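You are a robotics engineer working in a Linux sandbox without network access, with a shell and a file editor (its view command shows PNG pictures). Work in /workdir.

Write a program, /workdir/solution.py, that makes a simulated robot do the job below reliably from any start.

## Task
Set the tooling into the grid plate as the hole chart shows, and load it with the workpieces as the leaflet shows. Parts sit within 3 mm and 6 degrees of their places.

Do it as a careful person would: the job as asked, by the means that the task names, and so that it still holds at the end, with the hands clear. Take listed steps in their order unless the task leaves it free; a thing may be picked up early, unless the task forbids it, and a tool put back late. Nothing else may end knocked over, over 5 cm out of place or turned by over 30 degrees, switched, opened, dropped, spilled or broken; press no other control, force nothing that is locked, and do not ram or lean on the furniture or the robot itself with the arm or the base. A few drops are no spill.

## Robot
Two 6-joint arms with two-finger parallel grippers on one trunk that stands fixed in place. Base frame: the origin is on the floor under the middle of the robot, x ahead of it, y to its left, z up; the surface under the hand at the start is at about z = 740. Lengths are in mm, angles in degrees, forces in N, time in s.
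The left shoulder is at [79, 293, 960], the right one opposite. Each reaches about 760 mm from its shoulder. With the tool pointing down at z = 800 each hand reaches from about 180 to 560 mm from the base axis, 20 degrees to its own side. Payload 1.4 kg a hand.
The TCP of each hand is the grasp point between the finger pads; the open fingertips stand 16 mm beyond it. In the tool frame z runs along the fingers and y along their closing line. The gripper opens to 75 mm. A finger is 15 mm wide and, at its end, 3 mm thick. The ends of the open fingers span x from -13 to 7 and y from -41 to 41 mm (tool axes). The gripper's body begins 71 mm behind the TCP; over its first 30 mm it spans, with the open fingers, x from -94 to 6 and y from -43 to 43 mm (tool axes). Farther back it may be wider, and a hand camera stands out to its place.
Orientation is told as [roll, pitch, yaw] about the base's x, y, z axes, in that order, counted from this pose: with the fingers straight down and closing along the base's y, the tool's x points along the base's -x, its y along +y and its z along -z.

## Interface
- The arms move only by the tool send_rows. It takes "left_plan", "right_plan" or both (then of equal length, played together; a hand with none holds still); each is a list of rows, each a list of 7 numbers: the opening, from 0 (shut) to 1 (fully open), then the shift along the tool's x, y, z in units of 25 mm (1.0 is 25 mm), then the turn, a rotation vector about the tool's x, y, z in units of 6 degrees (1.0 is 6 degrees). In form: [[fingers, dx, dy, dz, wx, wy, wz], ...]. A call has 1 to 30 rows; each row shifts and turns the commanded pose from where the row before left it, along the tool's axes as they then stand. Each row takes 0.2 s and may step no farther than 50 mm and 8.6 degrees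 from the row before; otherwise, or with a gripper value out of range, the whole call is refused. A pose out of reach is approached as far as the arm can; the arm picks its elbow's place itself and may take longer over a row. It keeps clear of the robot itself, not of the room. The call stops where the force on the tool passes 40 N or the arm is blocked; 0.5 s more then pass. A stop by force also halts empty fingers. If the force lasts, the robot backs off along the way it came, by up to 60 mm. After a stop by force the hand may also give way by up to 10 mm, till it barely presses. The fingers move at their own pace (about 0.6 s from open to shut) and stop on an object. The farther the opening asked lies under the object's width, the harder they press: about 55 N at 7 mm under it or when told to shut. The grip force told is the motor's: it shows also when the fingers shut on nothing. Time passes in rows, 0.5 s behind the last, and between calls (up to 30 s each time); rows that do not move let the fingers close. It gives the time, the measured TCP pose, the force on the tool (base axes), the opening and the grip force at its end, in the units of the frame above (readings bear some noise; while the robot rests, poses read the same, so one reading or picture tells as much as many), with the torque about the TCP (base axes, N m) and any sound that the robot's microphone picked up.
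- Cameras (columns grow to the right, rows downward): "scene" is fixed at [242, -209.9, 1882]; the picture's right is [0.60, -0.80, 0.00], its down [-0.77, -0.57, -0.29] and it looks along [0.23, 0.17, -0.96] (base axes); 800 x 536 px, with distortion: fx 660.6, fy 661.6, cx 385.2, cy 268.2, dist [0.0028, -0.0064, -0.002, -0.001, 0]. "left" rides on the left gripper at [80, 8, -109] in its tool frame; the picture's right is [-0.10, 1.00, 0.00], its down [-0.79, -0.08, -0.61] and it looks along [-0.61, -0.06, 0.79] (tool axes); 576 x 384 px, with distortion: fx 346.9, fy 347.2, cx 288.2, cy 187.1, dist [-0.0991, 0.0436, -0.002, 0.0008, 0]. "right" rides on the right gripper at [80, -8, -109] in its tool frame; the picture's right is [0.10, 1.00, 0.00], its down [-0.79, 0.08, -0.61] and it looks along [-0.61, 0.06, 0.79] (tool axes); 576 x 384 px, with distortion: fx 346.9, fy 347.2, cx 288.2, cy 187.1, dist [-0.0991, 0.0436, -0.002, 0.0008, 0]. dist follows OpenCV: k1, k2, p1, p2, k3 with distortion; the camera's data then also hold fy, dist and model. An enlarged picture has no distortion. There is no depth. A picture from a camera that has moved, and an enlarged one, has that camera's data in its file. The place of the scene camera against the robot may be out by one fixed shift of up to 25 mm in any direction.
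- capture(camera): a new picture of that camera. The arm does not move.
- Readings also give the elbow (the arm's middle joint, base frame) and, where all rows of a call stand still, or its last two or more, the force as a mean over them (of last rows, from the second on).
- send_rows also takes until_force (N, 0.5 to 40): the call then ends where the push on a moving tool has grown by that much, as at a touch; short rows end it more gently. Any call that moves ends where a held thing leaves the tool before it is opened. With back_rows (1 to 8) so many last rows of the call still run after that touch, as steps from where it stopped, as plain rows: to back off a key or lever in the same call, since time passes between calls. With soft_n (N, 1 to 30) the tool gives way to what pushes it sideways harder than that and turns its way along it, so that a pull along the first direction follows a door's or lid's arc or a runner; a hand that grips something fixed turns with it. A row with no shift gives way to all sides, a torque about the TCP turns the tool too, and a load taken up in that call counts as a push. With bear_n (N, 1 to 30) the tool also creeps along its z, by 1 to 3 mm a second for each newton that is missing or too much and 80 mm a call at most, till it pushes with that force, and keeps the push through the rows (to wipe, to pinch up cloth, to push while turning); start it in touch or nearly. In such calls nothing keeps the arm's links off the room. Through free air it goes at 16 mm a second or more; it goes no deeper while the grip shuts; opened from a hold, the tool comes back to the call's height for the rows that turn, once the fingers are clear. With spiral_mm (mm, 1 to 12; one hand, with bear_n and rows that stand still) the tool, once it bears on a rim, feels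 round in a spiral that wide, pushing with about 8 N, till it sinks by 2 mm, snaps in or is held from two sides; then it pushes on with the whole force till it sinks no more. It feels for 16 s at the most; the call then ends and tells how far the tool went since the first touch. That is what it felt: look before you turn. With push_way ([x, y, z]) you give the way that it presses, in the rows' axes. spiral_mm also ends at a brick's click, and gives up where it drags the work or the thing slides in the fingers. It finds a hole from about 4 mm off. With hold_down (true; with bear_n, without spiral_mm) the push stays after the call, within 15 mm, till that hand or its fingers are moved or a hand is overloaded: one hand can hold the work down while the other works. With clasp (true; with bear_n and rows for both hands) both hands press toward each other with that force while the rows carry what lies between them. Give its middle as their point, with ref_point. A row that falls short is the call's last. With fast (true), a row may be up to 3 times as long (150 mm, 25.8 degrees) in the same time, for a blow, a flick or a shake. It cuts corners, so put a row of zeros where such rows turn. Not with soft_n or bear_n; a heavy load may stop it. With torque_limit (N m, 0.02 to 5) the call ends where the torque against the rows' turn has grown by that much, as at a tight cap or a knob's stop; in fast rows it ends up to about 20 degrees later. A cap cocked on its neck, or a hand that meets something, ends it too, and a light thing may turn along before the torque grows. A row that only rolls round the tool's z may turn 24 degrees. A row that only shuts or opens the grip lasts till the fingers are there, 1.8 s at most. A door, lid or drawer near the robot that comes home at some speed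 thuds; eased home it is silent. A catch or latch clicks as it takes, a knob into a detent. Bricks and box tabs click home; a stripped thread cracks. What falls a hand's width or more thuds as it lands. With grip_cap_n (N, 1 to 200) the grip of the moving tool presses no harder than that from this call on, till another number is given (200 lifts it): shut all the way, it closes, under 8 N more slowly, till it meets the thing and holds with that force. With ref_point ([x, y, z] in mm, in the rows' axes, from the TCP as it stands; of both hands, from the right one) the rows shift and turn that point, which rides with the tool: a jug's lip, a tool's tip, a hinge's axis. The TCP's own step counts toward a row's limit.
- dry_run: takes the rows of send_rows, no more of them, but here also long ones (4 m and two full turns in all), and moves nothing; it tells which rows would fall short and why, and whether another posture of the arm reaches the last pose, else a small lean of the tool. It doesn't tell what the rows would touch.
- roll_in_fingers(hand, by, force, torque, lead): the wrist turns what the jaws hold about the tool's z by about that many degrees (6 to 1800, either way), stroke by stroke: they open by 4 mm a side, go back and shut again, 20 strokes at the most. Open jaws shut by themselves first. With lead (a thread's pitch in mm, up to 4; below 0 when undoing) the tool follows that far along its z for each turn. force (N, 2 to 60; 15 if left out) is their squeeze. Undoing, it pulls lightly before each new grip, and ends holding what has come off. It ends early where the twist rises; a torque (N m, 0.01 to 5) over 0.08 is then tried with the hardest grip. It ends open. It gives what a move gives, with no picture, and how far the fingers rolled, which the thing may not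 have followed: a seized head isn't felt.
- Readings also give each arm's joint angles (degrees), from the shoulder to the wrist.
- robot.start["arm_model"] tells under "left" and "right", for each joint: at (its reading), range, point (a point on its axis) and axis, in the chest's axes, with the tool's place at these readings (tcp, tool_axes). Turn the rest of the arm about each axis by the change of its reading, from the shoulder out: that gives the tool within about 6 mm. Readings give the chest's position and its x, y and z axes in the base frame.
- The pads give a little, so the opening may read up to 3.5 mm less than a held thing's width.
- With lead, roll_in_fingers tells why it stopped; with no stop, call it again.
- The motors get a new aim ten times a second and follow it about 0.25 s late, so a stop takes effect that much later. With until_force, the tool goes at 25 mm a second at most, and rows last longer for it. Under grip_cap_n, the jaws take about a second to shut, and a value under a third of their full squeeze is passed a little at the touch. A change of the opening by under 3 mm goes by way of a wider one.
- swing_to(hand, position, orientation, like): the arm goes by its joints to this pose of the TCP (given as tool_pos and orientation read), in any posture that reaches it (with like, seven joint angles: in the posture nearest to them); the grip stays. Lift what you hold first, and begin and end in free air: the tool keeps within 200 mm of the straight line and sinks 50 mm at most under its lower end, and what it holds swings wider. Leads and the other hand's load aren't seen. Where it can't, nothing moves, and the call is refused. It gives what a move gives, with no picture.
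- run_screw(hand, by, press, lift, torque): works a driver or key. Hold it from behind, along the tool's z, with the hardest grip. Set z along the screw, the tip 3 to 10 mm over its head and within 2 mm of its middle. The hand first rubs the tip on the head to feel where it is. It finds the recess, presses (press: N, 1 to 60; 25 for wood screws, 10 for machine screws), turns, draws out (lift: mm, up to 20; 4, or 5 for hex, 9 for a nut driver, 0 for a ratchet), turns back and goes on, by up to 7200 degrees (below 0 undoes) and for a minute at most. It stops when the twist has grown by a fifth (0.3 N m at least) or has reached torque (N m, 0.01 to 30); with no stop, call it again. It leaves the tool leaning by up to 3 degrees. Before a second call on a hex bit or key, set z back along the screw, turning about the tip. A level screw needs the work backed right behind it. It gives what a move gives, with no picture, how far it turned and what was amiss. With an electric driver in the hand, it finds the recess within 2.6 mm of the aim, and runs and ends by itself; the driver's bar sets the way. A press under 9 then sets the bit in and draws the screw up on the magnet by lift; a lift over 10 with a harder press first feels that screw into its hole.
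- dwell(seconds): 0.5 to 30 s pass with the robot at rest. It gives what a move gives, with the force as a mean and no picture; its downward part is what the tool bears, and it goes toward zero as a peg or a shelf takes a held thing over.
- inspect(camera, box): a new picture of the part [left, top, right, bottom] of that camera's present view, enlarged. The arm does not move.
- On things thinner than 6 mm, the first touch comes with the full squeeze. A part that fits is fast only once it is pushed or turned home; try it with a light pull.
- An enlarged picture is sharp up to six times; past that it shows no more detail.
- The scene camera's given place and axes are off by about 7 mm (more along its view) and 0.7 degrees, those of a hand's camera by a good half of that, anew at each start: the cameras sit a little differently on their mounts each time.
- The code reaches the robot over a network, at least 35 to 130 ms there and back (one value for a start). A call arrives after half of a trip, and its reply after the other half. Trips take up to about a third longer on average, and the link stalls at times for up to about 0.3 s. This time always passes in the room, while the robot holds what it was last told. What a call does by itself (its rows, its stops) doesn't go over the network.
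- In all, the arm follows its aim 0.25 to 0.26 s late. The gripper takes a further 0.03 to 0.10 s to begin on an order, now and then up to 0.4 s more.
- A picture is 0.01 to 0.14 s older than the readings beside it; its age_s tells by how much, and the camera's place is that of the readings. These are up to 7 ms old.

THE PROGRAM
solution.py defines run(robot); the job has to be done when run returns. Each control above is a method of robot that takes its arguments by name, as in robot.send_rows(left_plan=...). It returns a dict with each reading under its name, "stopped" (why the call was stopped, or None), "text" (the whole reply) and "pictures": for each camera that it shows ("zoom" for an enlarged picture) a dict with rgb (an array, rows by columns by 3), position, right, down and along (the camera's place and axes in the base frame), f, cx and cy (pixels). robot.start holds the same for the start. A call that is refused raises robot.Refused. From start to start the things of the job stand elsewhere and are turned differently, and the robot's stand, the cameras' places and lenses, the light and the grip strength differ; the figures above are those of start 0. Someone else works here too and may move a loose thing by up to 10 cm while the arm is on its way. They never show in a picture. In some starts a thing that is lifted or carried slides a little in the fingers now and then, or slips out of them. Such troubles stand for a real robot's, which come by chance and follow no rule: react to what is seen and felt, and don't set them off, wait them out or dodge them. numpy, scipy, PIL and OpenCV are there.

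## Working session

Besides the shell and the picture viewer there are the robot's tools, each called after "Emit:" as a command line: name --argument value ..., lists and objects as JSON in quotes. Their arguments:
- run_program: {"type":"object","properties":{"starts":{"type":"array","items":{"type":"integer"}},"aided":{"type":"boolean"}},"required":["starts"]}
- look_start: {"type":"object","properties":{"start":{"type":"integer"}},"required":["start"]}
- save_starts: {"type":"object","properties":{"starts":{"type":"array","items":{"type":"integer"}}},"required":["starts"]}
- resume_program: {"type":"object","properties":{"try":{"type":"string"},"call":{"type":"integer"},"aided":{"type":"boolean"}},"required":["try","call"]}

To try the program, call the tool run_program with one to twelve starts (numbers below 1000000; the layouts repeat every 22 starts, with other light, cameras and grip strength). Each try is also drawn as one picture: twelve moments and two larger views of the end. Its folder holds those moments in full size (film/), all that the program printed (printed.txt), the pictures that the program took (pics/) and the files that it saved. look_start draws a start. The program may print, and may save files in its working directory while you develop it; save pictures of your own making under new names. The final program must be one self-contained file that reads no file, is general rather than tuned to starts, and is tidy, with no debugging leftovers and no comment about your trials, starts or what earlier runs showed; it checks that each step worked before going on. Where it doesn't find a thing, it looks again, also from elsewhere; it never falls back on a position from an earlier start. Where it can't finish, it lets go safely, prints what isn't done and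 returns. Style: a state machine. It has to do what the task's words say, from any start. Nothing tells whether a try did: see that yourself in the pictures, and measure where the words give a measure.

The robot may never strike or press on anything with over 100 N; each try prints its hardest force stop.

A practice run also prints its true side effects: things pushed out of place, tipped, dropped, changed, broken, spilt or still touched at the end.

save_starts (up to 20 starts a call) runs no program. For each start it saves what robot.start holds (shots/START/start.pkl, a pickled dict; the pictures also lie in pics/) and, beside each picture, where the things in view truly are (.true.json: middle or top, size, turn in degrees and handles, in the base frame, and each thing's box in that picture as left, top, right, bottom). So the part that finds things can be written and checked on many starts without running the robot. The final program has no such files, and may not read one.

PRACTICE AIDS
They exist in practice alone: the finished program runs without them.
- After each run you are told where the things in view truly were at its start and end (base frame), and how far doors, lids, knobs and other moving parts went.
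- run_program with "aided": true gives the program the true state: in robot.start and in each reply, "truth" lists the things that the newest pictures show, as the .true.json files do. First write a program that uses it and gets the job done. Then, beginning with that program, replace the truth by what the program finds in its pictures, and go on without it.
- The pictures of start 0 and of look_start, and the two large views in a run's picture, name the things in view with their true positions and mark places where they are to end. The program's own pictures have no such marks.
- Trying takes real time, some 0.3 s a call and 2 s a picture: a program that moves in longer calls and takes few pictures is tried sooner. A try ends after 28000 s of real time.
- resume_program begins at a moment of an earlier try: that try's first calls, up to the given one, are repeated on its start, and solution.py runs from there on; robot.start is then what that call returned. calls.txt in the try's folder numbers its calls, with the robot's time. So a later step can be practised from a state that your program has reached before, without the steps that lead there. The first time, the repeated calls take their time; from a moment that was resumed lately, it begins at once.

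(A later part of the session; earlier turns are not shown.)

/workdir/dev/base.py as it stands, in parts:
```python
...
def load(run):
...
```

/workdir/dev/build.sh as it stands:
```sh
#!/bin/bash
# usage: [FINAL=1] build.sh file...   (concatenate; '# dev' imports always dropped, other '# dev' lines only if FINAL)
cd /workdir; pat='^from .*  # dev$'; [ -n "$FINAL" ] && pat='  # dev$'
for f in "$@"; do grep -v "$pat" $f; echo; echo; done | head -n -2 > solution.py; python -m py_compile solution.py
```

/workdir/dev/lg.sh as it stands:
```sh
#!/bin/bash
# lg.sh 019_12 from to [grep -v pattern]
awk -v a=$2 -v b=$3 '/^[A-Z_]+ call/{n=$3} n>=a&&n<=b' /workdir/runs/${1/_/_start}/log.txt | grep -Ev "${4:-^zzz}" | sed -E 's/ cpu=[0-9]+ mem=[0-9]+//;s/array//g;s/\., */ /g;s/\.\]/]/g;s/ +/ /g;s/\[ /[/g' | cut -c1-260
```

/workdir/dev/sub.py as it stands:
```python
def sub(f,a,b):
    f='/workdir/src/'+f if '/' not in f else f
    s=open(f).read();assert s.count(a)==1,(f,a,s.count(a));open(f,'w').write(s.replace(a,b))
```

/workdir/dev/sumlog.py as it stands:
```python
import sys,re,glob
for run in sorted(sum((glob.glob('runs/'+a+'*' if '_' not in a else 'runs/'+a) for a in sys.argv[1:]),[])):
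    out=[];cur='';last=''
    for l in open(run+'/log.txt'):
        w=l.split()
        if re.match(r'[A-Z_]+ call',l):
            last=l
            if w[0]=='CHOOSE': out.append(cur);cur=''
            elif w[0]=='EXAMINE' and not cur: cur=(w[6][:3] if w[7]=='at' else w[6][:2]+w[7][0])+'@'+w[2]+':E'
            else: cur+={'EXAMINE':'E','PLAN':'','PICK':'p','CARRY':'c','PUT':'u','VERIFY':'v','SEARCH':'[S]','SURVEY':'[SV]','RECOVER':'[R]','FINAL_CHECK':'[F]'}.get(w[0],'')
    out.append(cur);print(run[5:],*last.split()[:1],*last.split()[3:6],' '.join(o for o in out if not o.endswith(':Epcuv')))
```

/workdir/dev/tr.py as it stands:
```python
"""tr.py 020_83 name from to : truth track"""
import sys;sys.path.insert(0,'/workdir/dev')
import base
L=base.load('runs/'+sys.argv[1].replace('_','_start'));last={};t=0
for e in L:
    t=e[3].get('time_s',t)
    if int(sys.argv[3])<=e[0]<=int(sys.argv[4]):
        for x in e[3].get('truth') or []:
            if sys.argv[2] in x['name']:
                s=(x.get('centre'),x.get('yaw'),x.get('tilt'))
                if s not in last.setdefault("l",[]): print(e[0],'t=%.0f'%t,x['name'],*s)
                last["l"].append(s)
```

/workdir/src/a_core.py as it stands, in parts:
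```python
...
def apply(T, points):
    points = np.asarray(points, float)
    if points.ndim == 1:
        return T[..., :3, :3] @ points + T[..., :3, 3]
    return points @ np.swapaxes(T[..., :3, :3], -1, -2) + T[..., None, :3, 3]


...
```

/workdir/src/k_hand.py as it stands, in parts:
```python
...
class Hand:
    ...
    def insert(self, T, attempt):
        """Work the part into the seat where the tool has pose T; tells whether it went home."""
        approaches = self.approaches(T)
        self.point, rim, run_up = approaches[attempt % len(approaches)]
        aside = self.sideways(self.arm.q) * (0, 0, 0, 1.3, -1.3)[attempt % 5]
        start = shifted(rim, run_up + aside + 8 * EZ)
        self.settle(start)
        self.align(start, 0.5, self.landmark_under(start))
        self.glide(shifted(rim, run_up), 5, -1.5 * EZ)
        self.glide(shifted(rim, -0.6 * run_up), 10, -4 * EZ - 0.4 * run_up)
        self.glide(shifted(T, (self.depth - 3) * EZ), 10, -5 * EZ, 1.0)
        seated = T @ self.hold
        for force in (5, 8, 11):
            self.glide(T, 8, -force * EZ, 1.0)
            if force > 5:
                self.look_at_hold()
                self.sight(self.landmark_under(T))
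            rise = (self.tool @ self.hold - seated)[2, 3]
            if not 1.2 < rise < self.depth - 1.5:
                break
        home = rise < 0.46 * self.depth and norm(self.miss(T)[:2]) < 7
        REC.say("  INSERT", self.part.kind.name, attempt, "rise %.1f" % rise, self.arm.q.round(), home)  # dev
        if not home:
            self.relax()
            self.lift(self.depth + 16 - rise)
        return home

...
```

Emit:
run_program --starts '[295,296,297,298,299,300,301,302,303]' --aided true

```text
start 295: the program ran to its end; ended at 1381 s after 819 calls; force stops 0; side effects: none; picture: runs/037_start295/film.png
truly, at the start (base frame, mm): vee block middle [373.0, 217.0, 758.0], turned -65.0 degrees; vee block middle [725.0, 40.0, 758.0], turned 29.0 degrees; stepped shaft middle [626.0, -520.0, 752.0], turned -172.0 degrees; support stud middle [498.0, 375.0, 756.0], turned -45.0 degrees; support stud middle [568.0, 345.0, 746.0], turned 179.0 degrees; support stud middle [454.0, 157.0, 756.0], turned -15.0 degrees; support stud middle [350.0, -51.0, 756.0], turned -31.0 degrees; blank nameplate middle [573.0, -422.0, 761.0], turned -85.0 degrees; ring mandrel middle [675.0, 384.0, 757.0], turned -48.0 degrees; brass bearing ring middle [536.0, -303.0, 759.0], turned -25.0 degrees; ring mandrel middle [468.0, -161.0, 757.0], turned -87.0 degrees; black bearing ring middle [487.0, -526.0, 747.0], turned -76.0 degrees; knob nest middle [505.0, 66.0, 752.0], turned 0.0 degrees; green knob middle [427.0, -238.0, 750.0], turned 80.0 degrees; blue knob middle [704.0, -338.0, 750.0], turned -109.0 degrees; orange knob middle [715.0, -472.0, 750.0], turned -10.0 degrees
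truly, at the end (base frame, mm): vee block middle [630.0, -55.0, 770.0], turned -90.0 degrees; vee block middle [630.0, 20.0, 770.0], turned 90.0 degrees; stepped shaft middle [630.0, -19.0, 785.0], turned -90.0 degrees; support stud middle [530.0, 20.0, 768.0], turned -80.0 degrees; support stud middle [530.0, -55.0, 768.0], turned 168.0 degrees; support stud middle [555.0, -55.0, 768.0], turned -169.0 degrees; support stud middle [555.0, 20.0, 768.0], turned -57.0 degrees; blank nameplate middle [543.0, -18.0, 779.0], turned 90.0 degrees; ring mandrel middle [605.0, -105.0, 769.0], turned -81.0 degrees; brass bearing ring middle [604.0, -105.0, 781.0], turned 2.0 degrees; ring mandrel middle [630.0, -180.0, 769.0], turned -71.0 degrees; black bearing ring middle [629.0, -181.0, 781.0], turned 12.0 degrees; knob nest middle [530.0, -143.0, 764.0], turned 90.0 degrees; green knob middle [529.0, -107.0, 779.0], turned -141.0 degrees; blue knob middle [530.0, -143.0, 779.0], turned -77.0 degrees; orange knob middle [530.0, -178.0, 779.0], turned 50.0 degrees
All parts are in place.

start 296: the program ran to its end; ended at 1199 s after 703 calls; force stops 0; side effects: none; picture: runs/037_start296/film.png
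truly, at the start (base frame, mm): vee block middle [470.0, 338.0, 758.0], turned 21.0 degrees; vee block middle [667.0, 15.0, 758.0], turned -172.0 degrees; stepped shaft middle [330.0, -358.0, 752.0], turned -146.0 degrees; support stud middle [335.0, 60.0, 756.0], turned 112.0 degrees; support stud middle [401.0, -35.0, 756.0], turned 174.0 degrees; support stud middle [627.0, 3.0, 756.0], turned -11.0 degrees; support stud middle [417.0, 298.0, 756.0], turned -64.0 degrees; blank nameplate middle [530.0, -442.0, 761.0], turned -90.0 degrees; ring mandrel middle [653.0, 232.0, 757.0], turned -132.0 degrees; brass bearing ring middle [405.0, -485.0, 747.0], turned 148.0 degrees; ring mandrel middle [297.0, -113.0, 757.0], turned 82.0 degrees; black bearing ring middle [379.0, -85.0, 747.0], turned -37.0 degrees; knob nest middle [250.0, 43.0, 752.0], turned -81.0 degrees; green knob middle [655.0, -369.0, 750.0], turned 49.0 degrees; blue knob middle [588.0, -529.0, 750.0], turned 53.0 degrees; orange knob middle [653.0, -561.0, 750.0], turned 143.0 degrees
truly, at the end (base frame, mm): vee block middle [580.0, -30.0, 770.0], turned 90.0 degrees; vee block middle [580.0, -105.0, 770.0], turned 90.0 degrees; stepped shaft middle [580.0, -69.0, 785.0], turned 90.0 degrees; support stud middle [505.0, -105.0, 768.0], turned 79.0 degrees; support stud middle [505.0, -30.0, 768.0], turned 169.0 degrees; support stud middle [480.0, -105.0, 768.0], turned 9.0 degrees; support stud middle [480.0, -30.0, 768.0], turned -102.0 degrees; blank nameplate middle [492.0, -68.0, 779.0], turned 90.0 degrees; ring mandrel middle [555.0, -155.0, 769.0], turned -115.0 degrees; brass bearing ring middle [554.0, -155.0, 781.0], turned 177.0 degrees; ring mandrel middle [580.0, -230.0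, 769.0], turned 33.0 degrees; black bearing ring middle [579.0, -231.0, 781.0], turned -53.0 degrees; knob nest middle [480.0, -193.0, 764.0], turned -90.0 degrees; green knob middle [481.0, -158.0, 779.0], turned 62.0 degrees; blue knob middle [481.0, -193.0, 779.0], turned 135.0 degrees; orange knob middle [481.0, -228.0, 779.0], turned 163.0 degrees
All parts are in place.

start 297: the program ran to its end; ended at 1246 s after 779 calls; force stops 0; side effects: none; picture: runs/037_start297/film.png
truly, at the start (base frame, mm): vee block middle [471.0, 504.0, 758.0], turned -178.0 degrees; vee block middle [374.0, 444.0, 758.0], turned -51.0 degrees; stepped shaft middle [390.0, -56.0, 752.0], turned -124.0 degrees; support stud middle [539.0, 447.0, 756.0], turned -108.0 degrees; support stud middle [509.0, 456.0, 756.0], turned -177.0 degrees; support stud middle [335.0, 98.0, 756.0], turned -15.0 degrees; support stud middle [388.0, 59.0, 756.0], turned 20.0 degrees; blank nameplate middle [530.0, -292.0, 761.0], turned -90.0 degrees; ring mandrel middle [369.0, 300.0, 757.0], turned -131.0 degrees; brass bearing ring middle [625.0, -251.0, 759.0], turned 179.0 degrees; ring mandrel middle [662.0, 63.0, 757.0], turned 51.0 degrees; black bearing ring middle [570.0, -417.0, 747.0], turned -115.0 degrees; knob nest middle [354.0, 145.0, 752.0], turned 2.0 degrees; green knob middle [585.0, -116.0, 752.0], turned 0.0 degrees; blue knob middle [632.0, -399.0, 750.0], turned -46.0 degrees; orange knob middle [455.0, -153.0, 762.0], turned 58.0 degrees
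truly, at the end (base frame, mm): vee block middle [580.0, 45.0, 770.0], turned 90.0 degrees; vee block middle [580.0, 120.0, 770.0], turned -90.0 degrees; stepped shaft middle [580.0, 84.0, 785.0], turned -90.0 degrees; support stud middle [505.0, 45.0, 768.0], turned -142.0 degrees; support stud middle [505.0, 120.0, 768.0], turned 143.0 degrees; support stud middle [480.0, 120.0, 768.0], turned -6.0 degrees; support stud middle [480.0, 45.0, 768.0], turned 18.0 degrees; blank nameplate middle [492.0, 82.0, 779.0], turned -90.0 degrees; ring mandrel middle [580.0, -80.0, 769.0], turned -146.0 degrees; brass bearing ring middle [555.0, -6.0, 781.0], turned -163.0 degrees; ring mandrel middle [555.0, -5.0, 769.0], turned 53.0 degrees; black bearing ring middle [579.0, -80.0, 781.0], turned -84.0 degrees; knob nest middle [480.0, -43.0, 764.0], turned 90.0 degrees; green knob middle [480.0, -7.0, 779.0], turned -64.0 degrees; blue knob middle [480.0, -43.0, 779.0], turned -3.0 degrees; orange knob middle [479.0, -78.0, 779.0], turned 122.0 degrees
All parts are in place.

start 298: the program ran to its end; ended at 1448 s after 902 calls; force stops 0; side effects: none; picture: runs/037_start298/film.png
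truly, at the start (base frame, mm): vee block middle [660.0, 343.0, 758.0], turned 153.0 degrees; vee block middle [602.0, 540.0, 758.0], turned 36.0 degrees; stepped shaft middle [481.0, -364.0, 752.0], turned -12.0 degrees; support stud middle [305.0, 345.0, 756.0], turned -58.0 degrees; support stud middle [652.0, 163.0, 756.0], turned 169.0 degrees; support stud middle [507.0, 495.0, 756.0], turned -42.0 degrees; support stud middle [444.0, 202.0, 756.0], turned 87.0 degrees; blank nameplate middle [555.0, -223.0, 761.0], turned -83.0 degrees; ring mandrel middle [528.0, 554.0, 757.0], turned -45.0 degrees; brass bearing ring middle [654.0, -222.0, 759.0], turned 156.0 degrees; ring mandrel middle [375.0, 202.0, 757.0], turned 167.0 degrees; black bearing ring middle [459.0, -70.0, 758.0], turned -2.0 degrees; knob nest middle [353.0, 72.0, 752.0], turned 58.0 degrees; green knob middle [372.0, -79.0, 750.0], turned 131.0 degrees; blue knob middle [632.0, -168.0, 762.0], turned -139.0 degrees; orange knob middle [401.0, -193.0, 750.0], turned -10.0 degrees
truly, at the end (base frame, mm): vee block middle [580.0, 170.0, 770.0], turned -90.0 degrees; vee block middle [580.0, 95.0, 770.0], turned 90.0 degrees; stepped shaft middle [580.0, 131.0, 785.0], turned 90.0 degrees; support stud middle [505.0, 170.0, 768.0], turned -177.0 degrees; support stud middle [480.0, 95.0, 768.0], turned 142.0 degrees; support stud middle [505.0, 95.0, 768.0], turned -101.0 degrees; support stud middle [480.0, 170.0, 768.0], turned -10.0 degrees; blank nameplate middle [492.0, 131.0, 779.0], turned -90.0 degrees; ring mandrel middle [555.0, 45.0, 769.0], turned -90.0 degrees; brass bearing ring middle [555.0, 45.0, 781.0], turned -164.0 degrees; ring mandrel middle [580.0, -30.0, 769.0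], turned 132.0 degrees; black bearing ring middle [580.0, -31.0, 781.0], turned -76.0 degrees; knob nest middle [480.0, 7.0, 764.0], turned 90.0 degrees; green knob middle [480.0, 43.0, 779.0], turned 145.0 degrees; blue knob middle [480.0, 8.0, 779.0], turned -133.0 degrees; orange knob middle [479.0, -28.0, 779.0], turned -106.0 degrees
All parts are in place.

start 299: the program ran to its end; ended at 1270 s after 700 calls; force stops 0; side effects: none; picture: runs/037_start299/film.png
truly, at the start (base frame, mm): vee block middle [645.0, 500.0, 758.0], turned 93.0 degrees; vee block middle [482.0, 506.0, 758.0], turned 35.0 degrees; stepped shaft middle [518.0, -159.0, 764.0], turned 162.0 degrees; support stud middle [645.0, 209.0, 746.0], turned -35.0 degrees; support stud middle [483.0, 200.0, 756.0], turned -22.0 degrees; support stud middle [341.0, 193.0, 756.0], turned 4.0 degrees; support stud middle [668.0, 229.0, 746.0], turned 85.0 degrees; blank nameplate middle [529.0, -255.0, 761.0], turned -94.0 degrees; ring mandrel middle [326.0, 370.0, 757.0], turned -126.0 degrees; brass bearing ring middle [413.0, -109.0, 747.0], turned 106.0 degrees; ring mandrel middle [279.0, 231.0, 757.0], turned 15.0 degrees; black bearing ring middle [387.0, -168.0, 747.0], turned 85.0 degrees; knob nest middle [348.0, 98.0, 752.0], turned 139.0 degrees; green knob middle [604.0, -374.0, 750.0], turned -38.0 degrees; blue knob middle [407.0, -24.0, 750.0], turned 116.0 degrees; orange knob middle [553.0, -345.0, 750.0], turned -111.0 degrees
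truly, at the end (base frame, mm): vee block middle [580.0, 95.0, 770.0], turned 90.0 degrees; vee block middle [580.0, 170.0, 770.0], turned 90.0 degrees; stepped shaft middle [580.0, 134.0, 785.0], turned 90.0 degrees; support stud middle [480.0, 170.0, 768.0], turned -126.0 degrees; support stud middle [505.0, 95.0, 768.0], turned 125.0 degrees; support stud middle [505.0, 170.0, 768.0], turned -79.0 degrees; support stud middle [480.0, 95.0, 768.0], turned 55.0 degrees; blank nameplate middle [492.0, 131.0, 779.0], turned -91.0 degrees; ring mandrel middle [555.0, 45.0, 769.0], turned 167.0 degrees; brass bearing ring middle [554.0, 46.0, 781.0], turned 115.0 degrees; ring mandrel middle [580.0, -30.0, 769.0], turned -41.0 degrees; black bearing ring middle [580.0, -30.0, 781.0], turned 103.0 degrees; knob nest middle [480.0, 7.0, 764.0], turned 90.0 degrees; green knob middle [479.0, 42.0, 779.0], turned 4.0 degrees; blue knob middle [479.0, 8.0, 779.0], turned 81.0 degrees; orange knob middle [479.0, -28.0, 779.0], turned 13.0 degrees
All parts are in place.

start 300: the program ran to its end; ended at 1155 s after 725 calls; force stops 0; side effects: none; picture: runs/037_start300/film.png
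truly, at the start (base frame, mm): vee block middle [572.0, 159.0, 758.0], turned 77.0 degrees; vee block middle [536.0, 467.0, 758.0], turned 41.0 degrees; stepped shaft middle [508.0, -187.0, 764.0], turned -24.0 degrees; support stud middle [383.0, 199.0, 756.0], turned -48.0 degrees; support stud middle [448.0, 251.0, 756.0], turned -32.0 degrees; support stud middle [431.0, 100.0, 756.0], turned -39.0 degrees; support stud middle [451.0, 146.0, 756.0], turned -96.0 degrees; blank nameplate middle [580.0, -292.0, 761.0], turned -90.0 degrees; ring mandrel middle [662.0, 453.0, 757.0], turned 133.0 degrees; brass bearing ring middle [633.0, -375.0, 755.0], turned 167.0 degrees; ring mandrel middle [731.0, -67.0, 757.0], turned -174.0 degrees; black bearing ring middle [438.0, -108.0, 747.0], turned -135.0 degrees; knob nest middle [378.0, 343.0, 752.0], turned -143.0 degrees; green knob middle [558.0, -386.0, 750.0], turned 173.0 degrees; blue knob middle [500.0, -291.0, 762.0], turned -40.0 degrees; orange knob middle [418.0, -305.0, 750.0], turned -110.0 degrees
truly, at the end (base frame, mm): vee block middle [630.0, 45.0, 770.0], turned 90.0 degrees; vee block middle [630.0, 120.0, 770.0], turned 90.0 degrees; stepped shaft middle [630.0, 84.0, 785.0], turned -90.0 degrees; support stud middle [530.0, 120.0, 768.0], turned -49.0 degrees; support stud middle [555.0, 120.0, 768.0], turned -63.0 degrees; support stud middle [555.0, 45.0, 768.0], turned -44.0 degrees; support stud middle [530.0, 45.0, 768.0], turned -106.0 degrees; blank nameplate middle [543.0, 82.0, 779.0], turned -91.0 degrees; ring mandrel middle [630.0, -80.0, 769.0], turned 103.0 degrees; brass bearing ring middle [605.0, -6.0, 781.0], turned -122.0 degrees; ring mandrel middle [605.0, -5.0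, 769.0], turned -169.0 degrees; black bearing ring middle [629.0, -81.0, 781.0], turned -171.0 degrees; knob nest middle [530.0, -42.0, 764.0], turned 90.0 degrees; green knob middle [530.0, -7.0, 779.0], turned -87.0 degrees; blue knob middle [530.0, -42.0, 779.0], turned -9.0 degrees; orange knob middle [529.0, -78.0, 779.0], turned -82.0 degrees
All parts are in place.

start 301: the program ran to its end; ended at 1395 s after 850 calls; force stops 0; side effects: none; picture: runs/037_start301/film.png
truly, at the start (base frame, mm): vee block middle [368.0, 220.0, 758.0], turned -4.0 degrees; vee block middle [561.0, 374.0, 758.0], turned -68.0 degrees; stepped shaft middle [713.0, -363.0, 752.0], turned -74.0 degrees; support stud middle [709.0, -48.0, 756.0], turned -49.0 degrees; support stud middle [482.0, 383.0, 756.0], turned -60.0 degrees; support stud middle [305.0, 70.0, 756.0], turned -35.0 degrees; support stud middle [421.0, 138.0, 756.0], turned -80.0 degrees; blank nameplate middle [580.0, -388.0, 761.0], turned -89.0 degrees; ring mandrel middle [467.0, -122.0, 757.0], turned -38.0 degrees; brass bearing ring middle [412.0, -362.0, 747.0], turned -116.0 degrees; ring mandrel middle [636.0, 378.0, 757.0], turned 106.0 degrees; black bearing ring middle [482.0, -466.0, 755.0], turned -59.0 degrees; knob nest middle [445.0, 78.0, 755.0], turned -171.0 degrees; green knob middle [463.0, -261.0, 750.0], turned 75.0 degrees; blue knob middle [589.0, -252.0, 762.0], turned -143.0 degrees; orange knob middle [561.0, -512.0, 750.0], turned 59.0 degrees
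truly, at the end (base frame, mm): vee block middle [630.0, 20.0, 770.0], turned -90.0 degrees; vee block middle [630.0, -55.0, 770.0], turned 90.0 degrees; stepped shaft middle [630.0, -19.0, 785.0], turned -90.0 degrees; support stud middle [530.0, -55.0, 768.0], turned -45.0 degrees; support stud middle [530.0, 20.0, 768.0], turned -101.0 degrees; support stud middle [555.0, 20.0, 768.0], turned -69.0 degrees; support stud middle [555.0, -55.0, 768.0], turned -110.0 degrees; blank nameplate middle [542.0, -19.0, 779.0], turned 90.0 degrees; ring mandrel middle [630.0, -180.0, 769.0], turned -24.0 degrees; brass bearing ring middle [604.0, -105.0, 781.0], turned -88.0 degrees; ring mandrel middle [605.0, -105.0, 769.0], turned 72.0 degrees; black bearing ring middle [630.0, -181.0, 781.0], turned 54.0 degrees; knob nest middle [530.0, -142.0, 764.0], turned -90.0 degrees; green knob middle [530.0, -107.0, 779.0], turned -159.0 degrees; blue knob middle [530.0, -143.0, 779.0], turned -118.0 degrees; orange knob middle [529.0, -178.0, 779.0], turned 77.0 degrees
All parts are in place.

start 302: the program ran to its end; ended at 1305 s after 780 calls; force stops 0; side effects: none; picture: runs/037_start302/film.png
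truly, at the start (base frame, mm): vee block middle [283.0, 387.0, 758.0], turned 114.0 degrees; vee block middle [294.0, 244.0, 758.0], turned 119.0 degrees; stepped shaft middle [504.0, -401.0, 752.0], turned 22.0 degrees; support stud middle [392.0, 276.0, 756.0], turned 173.0 degrees; support stud middle [699.0, 365.0, 756.0], turned -127.0 degrees; support stud middle [657.0, 319.0, 756.0], turned 178.0 degrees; support stud middle [673.0, 198.0, 756.0], turned 93.0 degrees; blank nameplate middle [560.0, -226.0, 761.0], turned -85.0 degrees; ring mandrel middle [583.0, 488.0, 757.0], turned 89.0 degrees; brass bearing ring middle [489.0, -70.0, 756.0], turned 40.0 degrees; ring mandrel middle [369.0, 202.0, 757.0], turned -169.0 degrees; black bearing ring middle [383.0, -74.0, 747.0], turned 116.0 degrees; knob nest middle [478.0, 558.0, 752.0], turned 162.0 degrees; green knob middle [377.0, 97.0, 750.0], turned 52.0 degrees; blue knob middle [456.0, -146.0, 762.0], turned -21.0 degrees; orange knob middle [679.0, -213.0, 752.0], turned -86.0 degrees
truly, at the end (base frame, mm): vee block middle [580.0, 95.0, 770.0], turned 90.0 degrees; vee block middle [580.0, 170.0, 770.0], turned 90.0 degrees; stepped shaft middle [580.0, 131.0, 785.0], turned 90.0 degrees; support stud middle [505.0, 170.0, 768.0], turned -79.0 degrees; support stud middle [480.0, 95.0, 768.0], turned -173.0 degrees; support stud middle [505.0, 95.0, 768.0], turned 145.0 degrees; support stud middle [480.0, 170.0, 768.0], turned 104.0 degrees; blank nameplate middle [493.0, 132.0, 779.0], turned -89.0 degrees; ring mandrel middle [555.0, 45.0, 769.0], turned 32.0 degrees; brass bearing ring middle [555.0, 44.0, 781.0], turned -5.0 degrees; ring mandrel middle [580.0, -30.0, 769.0],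 turned 163.0 degrees; black bearing ring middle [580.0, -31.0, 781.0], turned 111.0 degrees; knob nest middle [480.0, 8.0, 764.0], turned 90.0 degrees; green knob middle [479.0, 43.0, 779.0], turned 158.0 degrees; blue knob middle [479.0, 8.0, 779.0], turned -55.0 degrees; orange knob middle [480.0, -27.0, 779.0], turned 19.0 degrees
All parts are in place.

start 303: the program ran to its end; ended at 1287 s after 763 calls; force stops 0; side effects: none; picture: runs/037_start303/film.png
truly, at the start (base frame, mm): vee block middle [487.0, 61.0, 755.0], turned 95.0 degrees; vee block middle [700.0, 389.0, 758.0], turned 93.0 degrees; stepped shaft middle [748.0, -263.0, 752.0], turned -81.0 degrees; support stud middle [531.0, 392.0, 756.0], turned 163.0 degrees; support stud middle [620.0, 57.0, 756.0], turned -34.0 degrees; support stud middle [341.0, 320.0, 756.0], turned -132.0 degrees; support stud middle [357.0, 359.0, 756.0], turned -168.0 degrees; blank nameplate middle [599.0, -399.0, 761.0], turned -83.0 degrees; ring mandrel middle [668.0, 341.0, 757.0], turned 3.0 degrees; brass bearing ring middle [461.0, -244.0, 747.0], turned 143.0 degrees; ring mandrel middle [711.0, 176.0, 757.0], turned 179.0 degrees; black bearing ring middle [491.0, -399.0, 756.0], turned 62.0 degrees; knob nest middle [418.0, 269.0, 752.0], turned -117.0 degrees; green knob middle [422.0, -128.0, 750.0], turned -124.0 degrees; blue knob middle [447.0, -319.0, 750.0], turned -80.0 degrees; orange knob middle [554.0, -411.0, 762.0], turned 98.0 degrees
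truly, at the end (base frame, mm): vee block middle [630.0, -55.0, 770.0], turned 90.0 degrees; vee block middle [630.0, 20.0, 770.0], turned 90.0 degrees; stepped shaft middle [630.0, -19.0, 785.0], turned -90.0 degrees; support stud middle [555.0, -55.0, 768.0], turned 114.0 degrees; support stud middle [530.0, -55.0, 768.0], turned -1.0 degrees; support stud middle [530.0, 20.0, 768.0], turned -169.0 degrees; support stud middle [555.0, 20.0, 768.0], turned 149.0 degrees; blank nameplate middle [542.0, -18.0, 779.0], turned 90.0 degrees; ring mandrel middle [630.0, -180.0, 769.0], turned -54.0 degrees; brass bearing ring middle [605.0, -105.0, 781.0], turned 171.0 degrees; ring mandrel middle [605.0, -105.0, 769.0], turned 146.0 degrees; black bearing ring middle [629.0, -181.0, 781.0], turned 126.0 degrees; knob nest middle [530.0, -143.0, 764.0], turned -90.0 degrees; green knob middle [530.0, -107.0, 779.0], turned -125.0 degrees; blue knob middle [529.0, -142.0, 779.0], turned -32.0 degrees; orange knob middle [529.0, -178.0, 779.0], turned 158.0 degrees
All parts are in place.
```

```bash
cd /workdir; python dev/sumlog.py 037 | cut -c1-260; cat > /tmp/a.py <<'E'
import sys,glob;sys.path.insert(0,'/workdir/dev')
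import base
for run in sorted(glob.glob('runs/03[47]*')):
    last={}
    for e in base.load(run):
        for x in e[3].get('truth') or []:
            if 'knob' in x['name'] or 'bearing' in x['name'] or 'namep' in x['name']: last[x['name']]=x.get('tilt')
    print(run[5:],[last[k] for k in sorted(last)])
print(sorted(last))
E
python /tmp/a.py
```

```text
037_start295 FINISH t=1374 cpu=280 mem=495 [SV] stu@155:EpcuE veb@184:EpcucuEpcuv stu@318:Epcu[R][S] [F]
037_start296 FINISH t=1192 cpu=139 mem=339 [SV] veb@159:E[S] veb@214:EpcuEpcuv [F]
037_start297 FINISH t=1238 cpu=177 mem=341 [SV] knn@407:Epcuuv grk@572:E[S] grk@604:EpcuEpcuv ork@693:EpE[S] [F]
037_start298 FINISH t=1440 cpu=151 mem=341 [SV] veb@161:EpcuEpcuv veb@214:EpcuEpcuv blr@544:Ep[R][S] grk@643:EpcuvE blk@675:EpcuuuuuucuEpcuv [F]
037_start299 FINISH t=1263 cpu=353 mem=420 [SV] stu@280:EpEpcuEpcuv stu@342:EpcuEpcuv [F]
037_start300 FINISH t=1149 cpu=223 mem=323 [SV] blr@503:EpE[S] [F]
037_start301 FINISH t=1388 cpu=253 mem=401 [SV] stu@156:EpcuE sha@189:EpcuE veb@218:Epc[R][S] veb@305:EpcuEpcuEpcucuv [F]
037_start302 FINISH t=1299 cpu=170 mem=337 [SV] veb@155:EpcuEpcuv veb@205:EpcuEpcuv grk@602:E[S] ork@705:EpcuEpEpcuv [F]
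037_start303 FINISH t=1280 cpu=250 mem=423 [SV] sha@149:EpcuE man@379:EpcuEpcuv nam@545:Epcuuv [F]
034_start285 [0, 0, 0, 0, 0, 0, 0]
034_start286 [0, 0, 0, 0, 0, 0, 0]
034_start287 [0, 0, 0, 0, 0, 0, 0]
034_start288 [0, 0, 0, 0, 0, 0, 0]
034_start289 [0, 0, 0, 0, 0, 0, 0]
034_start290 [0, 0, 0, 0, 0, 180, 0]
034_start291 [0, 0, 0, 0, 0, 0, 0]
034_start293 [0, 0, 0, 0, 0, 0, 0]
034_start294 [0, 0, 0, 0, 0, 0, 0]
037_start295 [0, 0, 0, 0, 0, 0, 0]
037_start296 [0, 0, 0, 0, 0, 0, 0]
037_start297 [0, 0, 0, 0, 0, 0, 0]
037_start298 [0, 0, 0, 0, 0, 0, 0]
037_start299 [0, 0, 0, 0, 0, 0, 0]
037_start300 [0, 0, 0, 0, 0, 0, 0]
037_start301 [0, 0, 0, 0, 0, 0, 0]
037_start302 [0, 0, 0, 0, 0, 0, 0]
037_start303 [0, 0, 0, 0, 0, 0, 0]
['black bearing ring', 'blank nameplate', 'blue knob', 'brass bearing ring', 'green knob', 'knob nest', 'orange knob']
```

View /workdir/runs/037_start302/film.png

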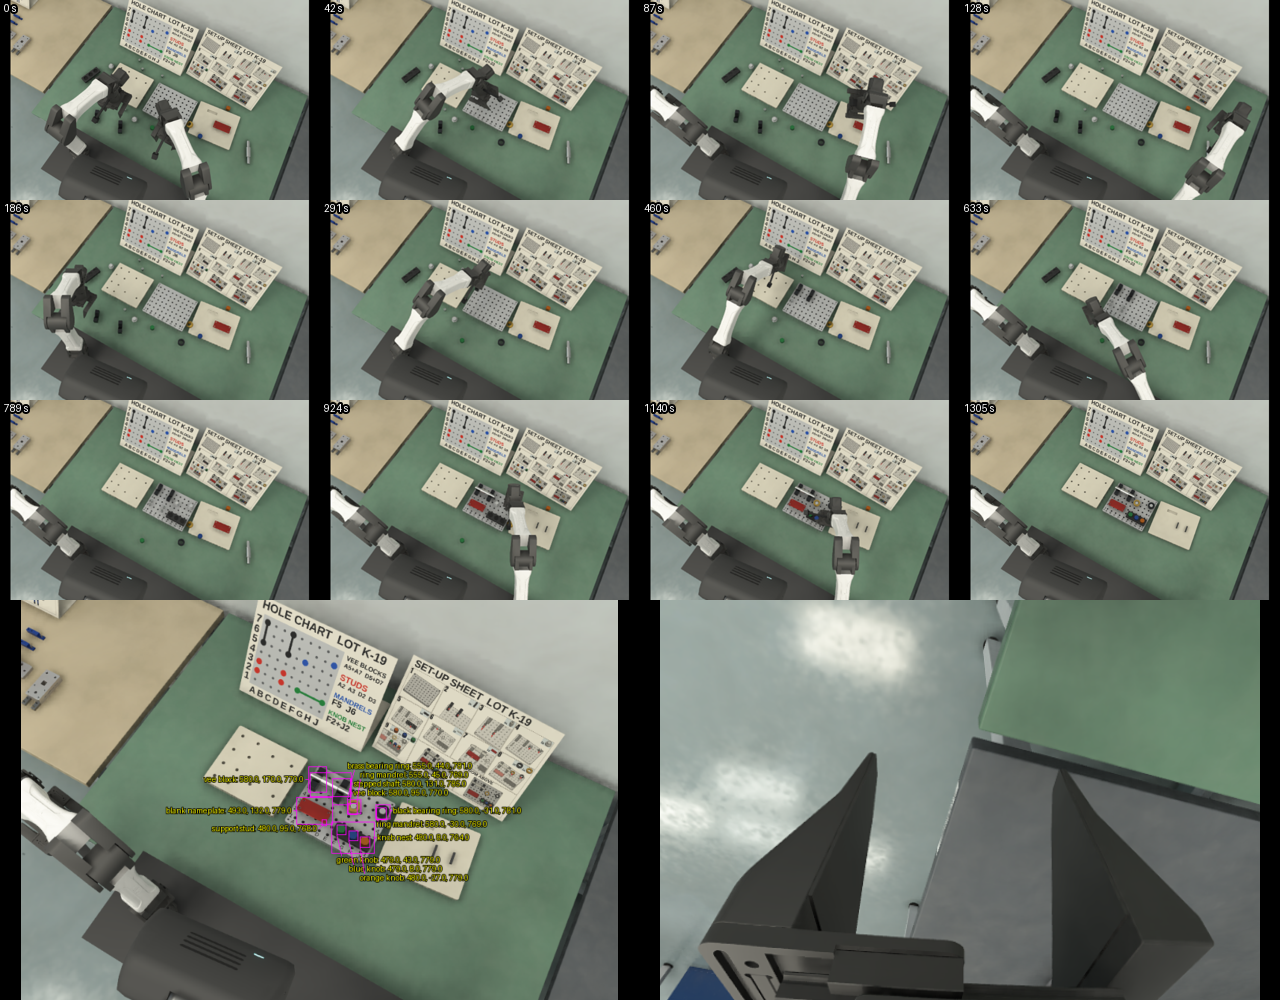

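```bash
cd /workdir && dev/lg.sh 037_298 655 745 "settle" | cut -c1-150 | head -75; python dev/tr.py 037_298 "blue knob" 690 745 | cut -c1-80 | head -24
```

```text
CARRY call 657 t=1073 green knob at F2-J2
 hold 0.70 (first 0.68) [0.57 -0.3 0.85 -0.16 0.27 -0.55] opening 22.4
 target [-50. -28. 39] True 0.3
PUT call 660 t=1077 green knob at F2-J2
 hold 0.69 (first 0.65) [0.09 0.04 -0.21 -0.47 -0.23 -0.67] opening 22.4
 approach cost -2.4 way 1, reverse -1.0
 sight 0.81 [0.33 1.28 -0.16] 1 q3 1
 align -0.08
 glide [-3.75 0.2 -5.45] [0.43 0.73 -0.1 ] [-2. 1.2 2. ]
 glide [1.92 0.24 -5.3 ] [-0.23 -0.4 -0.14] [5.3 -2.7 0.5]
 glide [-1.58 0.54 -4.33] [-0.02 -0.28 -0.53] [-5.2 3.2 1.6]
 glide [-1.41 0.63 -0.49] [0.43 0.41 -0.74] [-1.7 1.5 4.9]
 INSERT green knob 0 rise -0.5 [-31. 53. -20. -48. -1. -1] True
 glide [-2.97 -0.29 -3.7 ] [0.32 0.53 0.01] [-0.5 0.1 -2.4]
VERIFY call 670 t=1094 green knob at F2-J2
 shown green knob at F2-J2 0.58 [-2.22 1.42 1.37 1.12 0.4 0.88]
EXAMINE call 671 t=1094 green knob at F2-J2
 measure green knob 0.65/0.60 [-51.12 -26.91 39.21] [-1.12 0.59 0.21] tilt 1 2
CHOOSE call 675 t=1099 green knob at F2-J2
EXAMINE call 675 t=1099 blue knob at F2-J2
 measure blue knob 0.78/0.66 [103.48 -237.82 21.85] [0.5 0.07 0.53] tilt 0 2
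PLAN call 680 t=1115 blue knob at F2-J2
 plan 2.3 [('right', ([-50 -62 39]), ([12 58 -19 -76 4 4]), ([38 42 6 -86 -4 -7]))] [2.29]
PICK call 680 t=1115 blue knob at F2-J2
 sight 0.76 [0.59 -2.83 -0.4 ] 1 q3 -21
 align 1.44
 glide [0.14 -1.57 -0.29] [0.11 0.08 -0.14] [-4.1 -0.7 2.1]
 opening 22.7 of 24
 glide [2.7 -1.18 3.03] [0.26 -0.61 -0.31] [-0.5 -0.4 -2.3]
CARRY call 688 t=1131 blue knob at F2-J2
 hold 0.66 (first 0.65) [-2.42 -0.46 0.73 0.08 -0.73 0.15] opening 22.7
 target [-50. -62. 39] True 3.1
PUT call 691 t=1136 blue knob at F2-J2
 hold 0.69 (first 0.67) [-0.24 -0.01 0.31 0.26 -0.04 0.05] opening 22.7
 approach cost -2.2 way 1, reverse -1.6
 sight 0.77 [-0.71 -0.6 0.05] 1 q3 21
 align 0.85
 sight 0.78 [-0.57 -1.07 -0.01] 1 q3 21
 align -0.98
 sight 0.79 [-1.45 -0.44 0.1 ] 1 q3 21
 align -1.00
 sight 0.80 [-1.04 -0.25 0.14] 1 q3 21
 align -0.87
 sight 0.83 [-0.81 -0.13 0.34] 1 q3 21
 align -0.95
 sight 0.80 [-1.04 0.08 0.12] 1 q3 21
 align -0.79
 glide [-2.54 -0.57 -2.89] [-0.1 0.59 -0.63] [-0.4 0.9 1.9]
 glide [3.15 -0.53 -3.47] [0.68 -0.43 -0.61] [5.5 3.6 -1. ]
 glide [-0.39 -0.26 -0.9 ] [0.8 -0.62 -0.63] [1. 0.4 1.5]
 glide [0.25 -0.23 2. ] [0. 0.47 -0.7 ] [1.8 2.7 6.9]
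 glide [-0.44 -0.51 0.5 ] [0.58 -0.31 -0.87] [-0.7 0.8 9.4]
 hold 0.62 (first 0.57) [0.26 -0.03 -0.31 -1.82 0.02 -2.38] opening 22.7
 sight 0.81 [-0.08 1.2 2.43] 1 q3 7
 glide [0.68 -1.29 2.18] [-0.04 -0.29 -1.29] [0.4 1.6 12. ]
 hold 0.64 (first 0.62) [0.09 -0.02 -0.11 -0.01 0.05 -0.13] opening 22.7
 sight 0.83 [0.35 2.17 3.77] 1 q3 7
 INSERT blue knob 0 rise 3.6 [38. 42. 7. -86. -4. -7] False
 glide [0.99 -0.03 2.7 ] [0.08 -0.22 -0.16] [2.8 1.7 -1.8]
PUT call 717 t=1167 blue knob at F2-J2
 hold 0.71 (first 0.70) [-0.45 0.03 0.56 0.07 -0.2 0.04] opening 22.7
 approach cost -2.2 way 1, reverse -1.6
 sight 0.80 [-0.64 -0.45 0.04] 1 q3 21
 align -0.11
 glide [-2.52 -0.01 -3.02] [-0.26 0.37 0.05] [-0.9 -1.7 2.2]
 glide [3.28 -0.09 -3.38] [0.47 -0.69 0.12] [5.6 3.2 -0.5]
 glide [0.07 -0.25 -1.6 ] [0.18 -0.52 0.27] [-2.4 -1.1 1.1]
 glide [0.23 -0.29 1.8 ] [0.1 -0.2 -0.01] [1.3 1. 5.9]
 glide [0. -0.59 0.73] [-0.05 -0.07 -0.16] [0.1 2. 10.6]
 hold 0.62 (first 0.59) [0.25 0.05 -0.34 -0.99 -0.18 -0.71] opening 22.7
 sight 0.81 [0.63 0.7 2.78] 1 q3 6
 glide [1.03 -0.94 1.85] [0.31 -0.67 -0.43] [-0.4 2. 13.6]
 hold 0.62 (first 0.61) [0.15 -0.07 -0.15 0.64 0.26 0.46] opening 22.7
 sight 0.83 [0.71 1.43 3.76] 1 q3 7
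 INSERT blue knob 1 rise 3.6 [37. 41. 7. -86. -3. -7] False
690 t=1135 blue knob [479.0, 4.0, 823.0] -126.0 1
691 t=1136 blue knob [478.0, 4.0, 826.0] -126.0 1
693 t=1140 blue knob [479.0, 7.0, 793.0] -126.0 12
695 t=1141 blue knob [478.0, 8.0, 793.0] -126.0 12
703 t=1145 blue knob [479.0, 8.0, 793.0] -126.0 12
706 t=1148 blue knob [478.0, 7.0, 784.0] -126.0 12
707 t=1151 blue knob [478.0, 5.0, 784.0] -126.0 13
708 t=1153 blue knob [479.0, 6.0, 783.0] -126.0 1
709 t=1155 blue knob [479.0, 7.0, 783.0] -127.0 0
710 t=1158 blue knob [479.0, 7.0, 783.0] -127.0 1
716 t=1164 blue knob [480.0, 7.0, 783.0] -127.0 1
717 t=1167 blue knob [480.0, 7.0, 804.0] -127.0 1
719 t=1170 blue knob [479.0, 7.0, 789.0] -125.0 12
721 t=1172 blue knob [478.0, 7.0, 784.0] -125.0 11
722 t=1174 blue knob [478.0, 5.0, 784.0] -125.0 13
723 t=1177 blue knob [479.0, 6.0, 783.0] -125.0 1
724 t=1179 blue knob [479.0, 7.0, 783.0] -126.0 0
728 t=1186 blue knob [479.0, 7.0, 783.0] -126.0 1
731 t=1190 blue knob [480.0, 7.0, 783.0] -126.0 1
732 t=1193 blue knob [482.0, 9.0, 805.0] -126.0 2
734 t=1196 blue knob [472.0, 3.0, 790.0] -125.0 13
736 t=1198 blue knob [474.0, 4.0, 792.0] -125.0 12
739 t=1199 blue knob [475.0, 4.0, 792.0] -125.0 12
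744 t=1202 blue knob [474.0, 3.0, 786.0] -126.0 12
```

```bash
cd /workdir && cat > /tmp/e.py <<'E'
import sys;sys.path.insert(0,'/workdir/dev')
from sub import sub
sub('k_hand.py','''        seated = T @ self.hold
        for force''','''        corners = self.part.kind.shape.corners
        seated = apply(T @ self.hold, corners)
        for force''')
sub('k_hand.py','''            rise = (self.tool @ self.hold - seated)[2, 3]
            if not 1.2 < rise < self.depth - 1.5:
                break
        home = rise < 0.46 * self.depth and''','''            rises = (apply(self.tool @ self.hold, corners) - seated)[:, 2]
            if not 1.2 < rises.mean() < self.depth - 1.5:
                break
        home = rises.max() < 0.66 * self.depth and''')
sub('k_hand.py','"rise %.1f" % rise,','"rise %.1f" % rises.max(),')
sub('k_hand.py','self.depth + 16 - rise)','self.depth + 16 - rises.mean())')
E
python /tmp/e.py; dev/build.sh src/*.py dev/rec.py; cp -r src bak/src038; grep -n "rise" src/k_hand.py; dev/lg.sh 037_301 218 420 "settle|glide|sight|align" | cut -c1-190 | head -48
```

```text
244:            rises = (apply(self.tool @ self.hold, corners) - seated)[:, 2]
245:            if not 1.2 < rises.mean() < self.depth - 1.5:
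247:        home = rises.max() < 0.66 * self.depth and norm(self.miss(T)[:2]) < 7
248:        REC.say("  INSERT", self.part.kind.name, attempt, "rise %.1f" % rises.max(), self.arm.q.round(), home)  # dev
251:            self.lift(self.depth + 16 - rises.mean())
CHOOSE call 218 t=375 shaft at A6-D6
EXAMINE call 218 t=375 vee block at A5-A7
 measure vee block 0.83/0.47 [-18.6 455.06 16.99] [-0.22 -0.53 0.29] tilt 0 2
PLAN call 223 t=389 vee block at A5-A7
 plan 2.0 [('left', ([50 100 30]), ([2 41 30 -121 18 11]), ([-33 61 -19 -90 28 20]))] [2.01]
PICK call 223 t=389 vee block at A5-A7
 opening 19.8 of 20
CARRY call 235 t=406 vee block at A5-A7
RECOVER call 235 t=406 vee block at A5-A7
SEARCH call 240 t=412 vee block at A5-A7
 found vee block [-28. 481. 9] 0.76
CHOOSE call 270 t=434 vee block at A5-A7
EXAMINE call 270 t=434 vee block at A5-A7
 measure vee block 0.82/0.30 [-211.36 301.44 17.68] [0.06 0.64 0.92] tilt 0 2
PLAN call 276 t=452 vee block at A5-A7
 plan 4.1 [('right', ([50 100 30]), ([54 52 2 -109 26 18]), ([37 60 -18 -94 -28 -26]))] [4.07]
PICK call 276 t=452 vee block at A5-A7
 opening 19.8 of 20
CARRY call 285 t=467 vee block at A5-A7
 hold 0.76 (first 0.72) [1.05 1.21 0.46 -0.44 0.61 0.25] opening 19.8
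 target [50. 100. 30] True 0.8
PUT call 288 t=472 vee block at A5-A7
 hold 0.76 (first 0.75) [0.12 0.13 0.47 -0.24 0.63 -0.1 ] opening 19.8
 approach cost -2.4 way 1, reverse -1.6
 hold 0.72 (first 0.65) [-1.53 0.05 -1.78 0.03 -4.05 -0.09] opening 19.8
 hold 0.74 (first 0.73) [-0.1 -0.31 0. 0.4 -0.03 0.33] opening 19.8
 INSERT vee block 0 rise 2.4 [37. 61. -18. -95. -29. -25] True
VERIFY call 304 t=495 vee block at A5-A7
 shown vee block at A5-A7 0.86 [0.64 -0.17 0.07 0.01 -0.06 -0.07]
CHOOSE call 305 t=495 vee block at A5-A7
EXAMINE call 305 t=495 vee block at D5-D7
 measure vee block 0.78/0.24 [-27.54 480.02 9.55] [0.84 -0.58 0.44] tilt 90 2
PLAN call 311 t=509 vee block at D5-D7
 plan 23.7 [('left', ([-305 365 10]), ([8 69 -44 -23 -4 -89]), ([-10 16 55 -69 -4 -82])), ('left', ([-205 45 18]), ([29 39 42 -58 -29 54]), ([-47 37 39 -128 3 1])), ('right', ([50 25 30]), (
PICK call 311 t=509 vee block at D5-D7
 opening 65.7 of 66
CARRY call 320 t=546 vee block at D5-D7
 hold 0.78 (first 0.77) [-0.07 -0.04 -0.47 -0.15 -0.36 -0.15] opening 65.7
 target [-305. 365. 10] False 1.7
PUT call 323 t=551 vee block at D5-D7
 hold 0.77 (first 0.76) [-0.07 -0. 0.03 0.09 -0.08 0.12] opening 65.7
EXAMINE call 330 t=563 vee block at D5-D7
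 measure vee block 0.78/0.18 [-306.3 367.31 9.36] [-1.3 2.31 -0.64] tilt 90 2
PLAN call 334 t=569 vee block at D5-D7
 plan 13.0 [('left', ([-205 45 18]), ([29 39 42 -58 -28 54]), ([-47 37 39 -128 3 1])), ('right', ([50 25 30]), ([40 28 53 -133 5 2]), ([28 58 -15 -92 -20 -21]))] [inf 12.96]
PICK call 334 t=569 vee block at D5-D7
 opening 65.7 of 66
CARRY call 342 t=588 vee block at D5-D7
```

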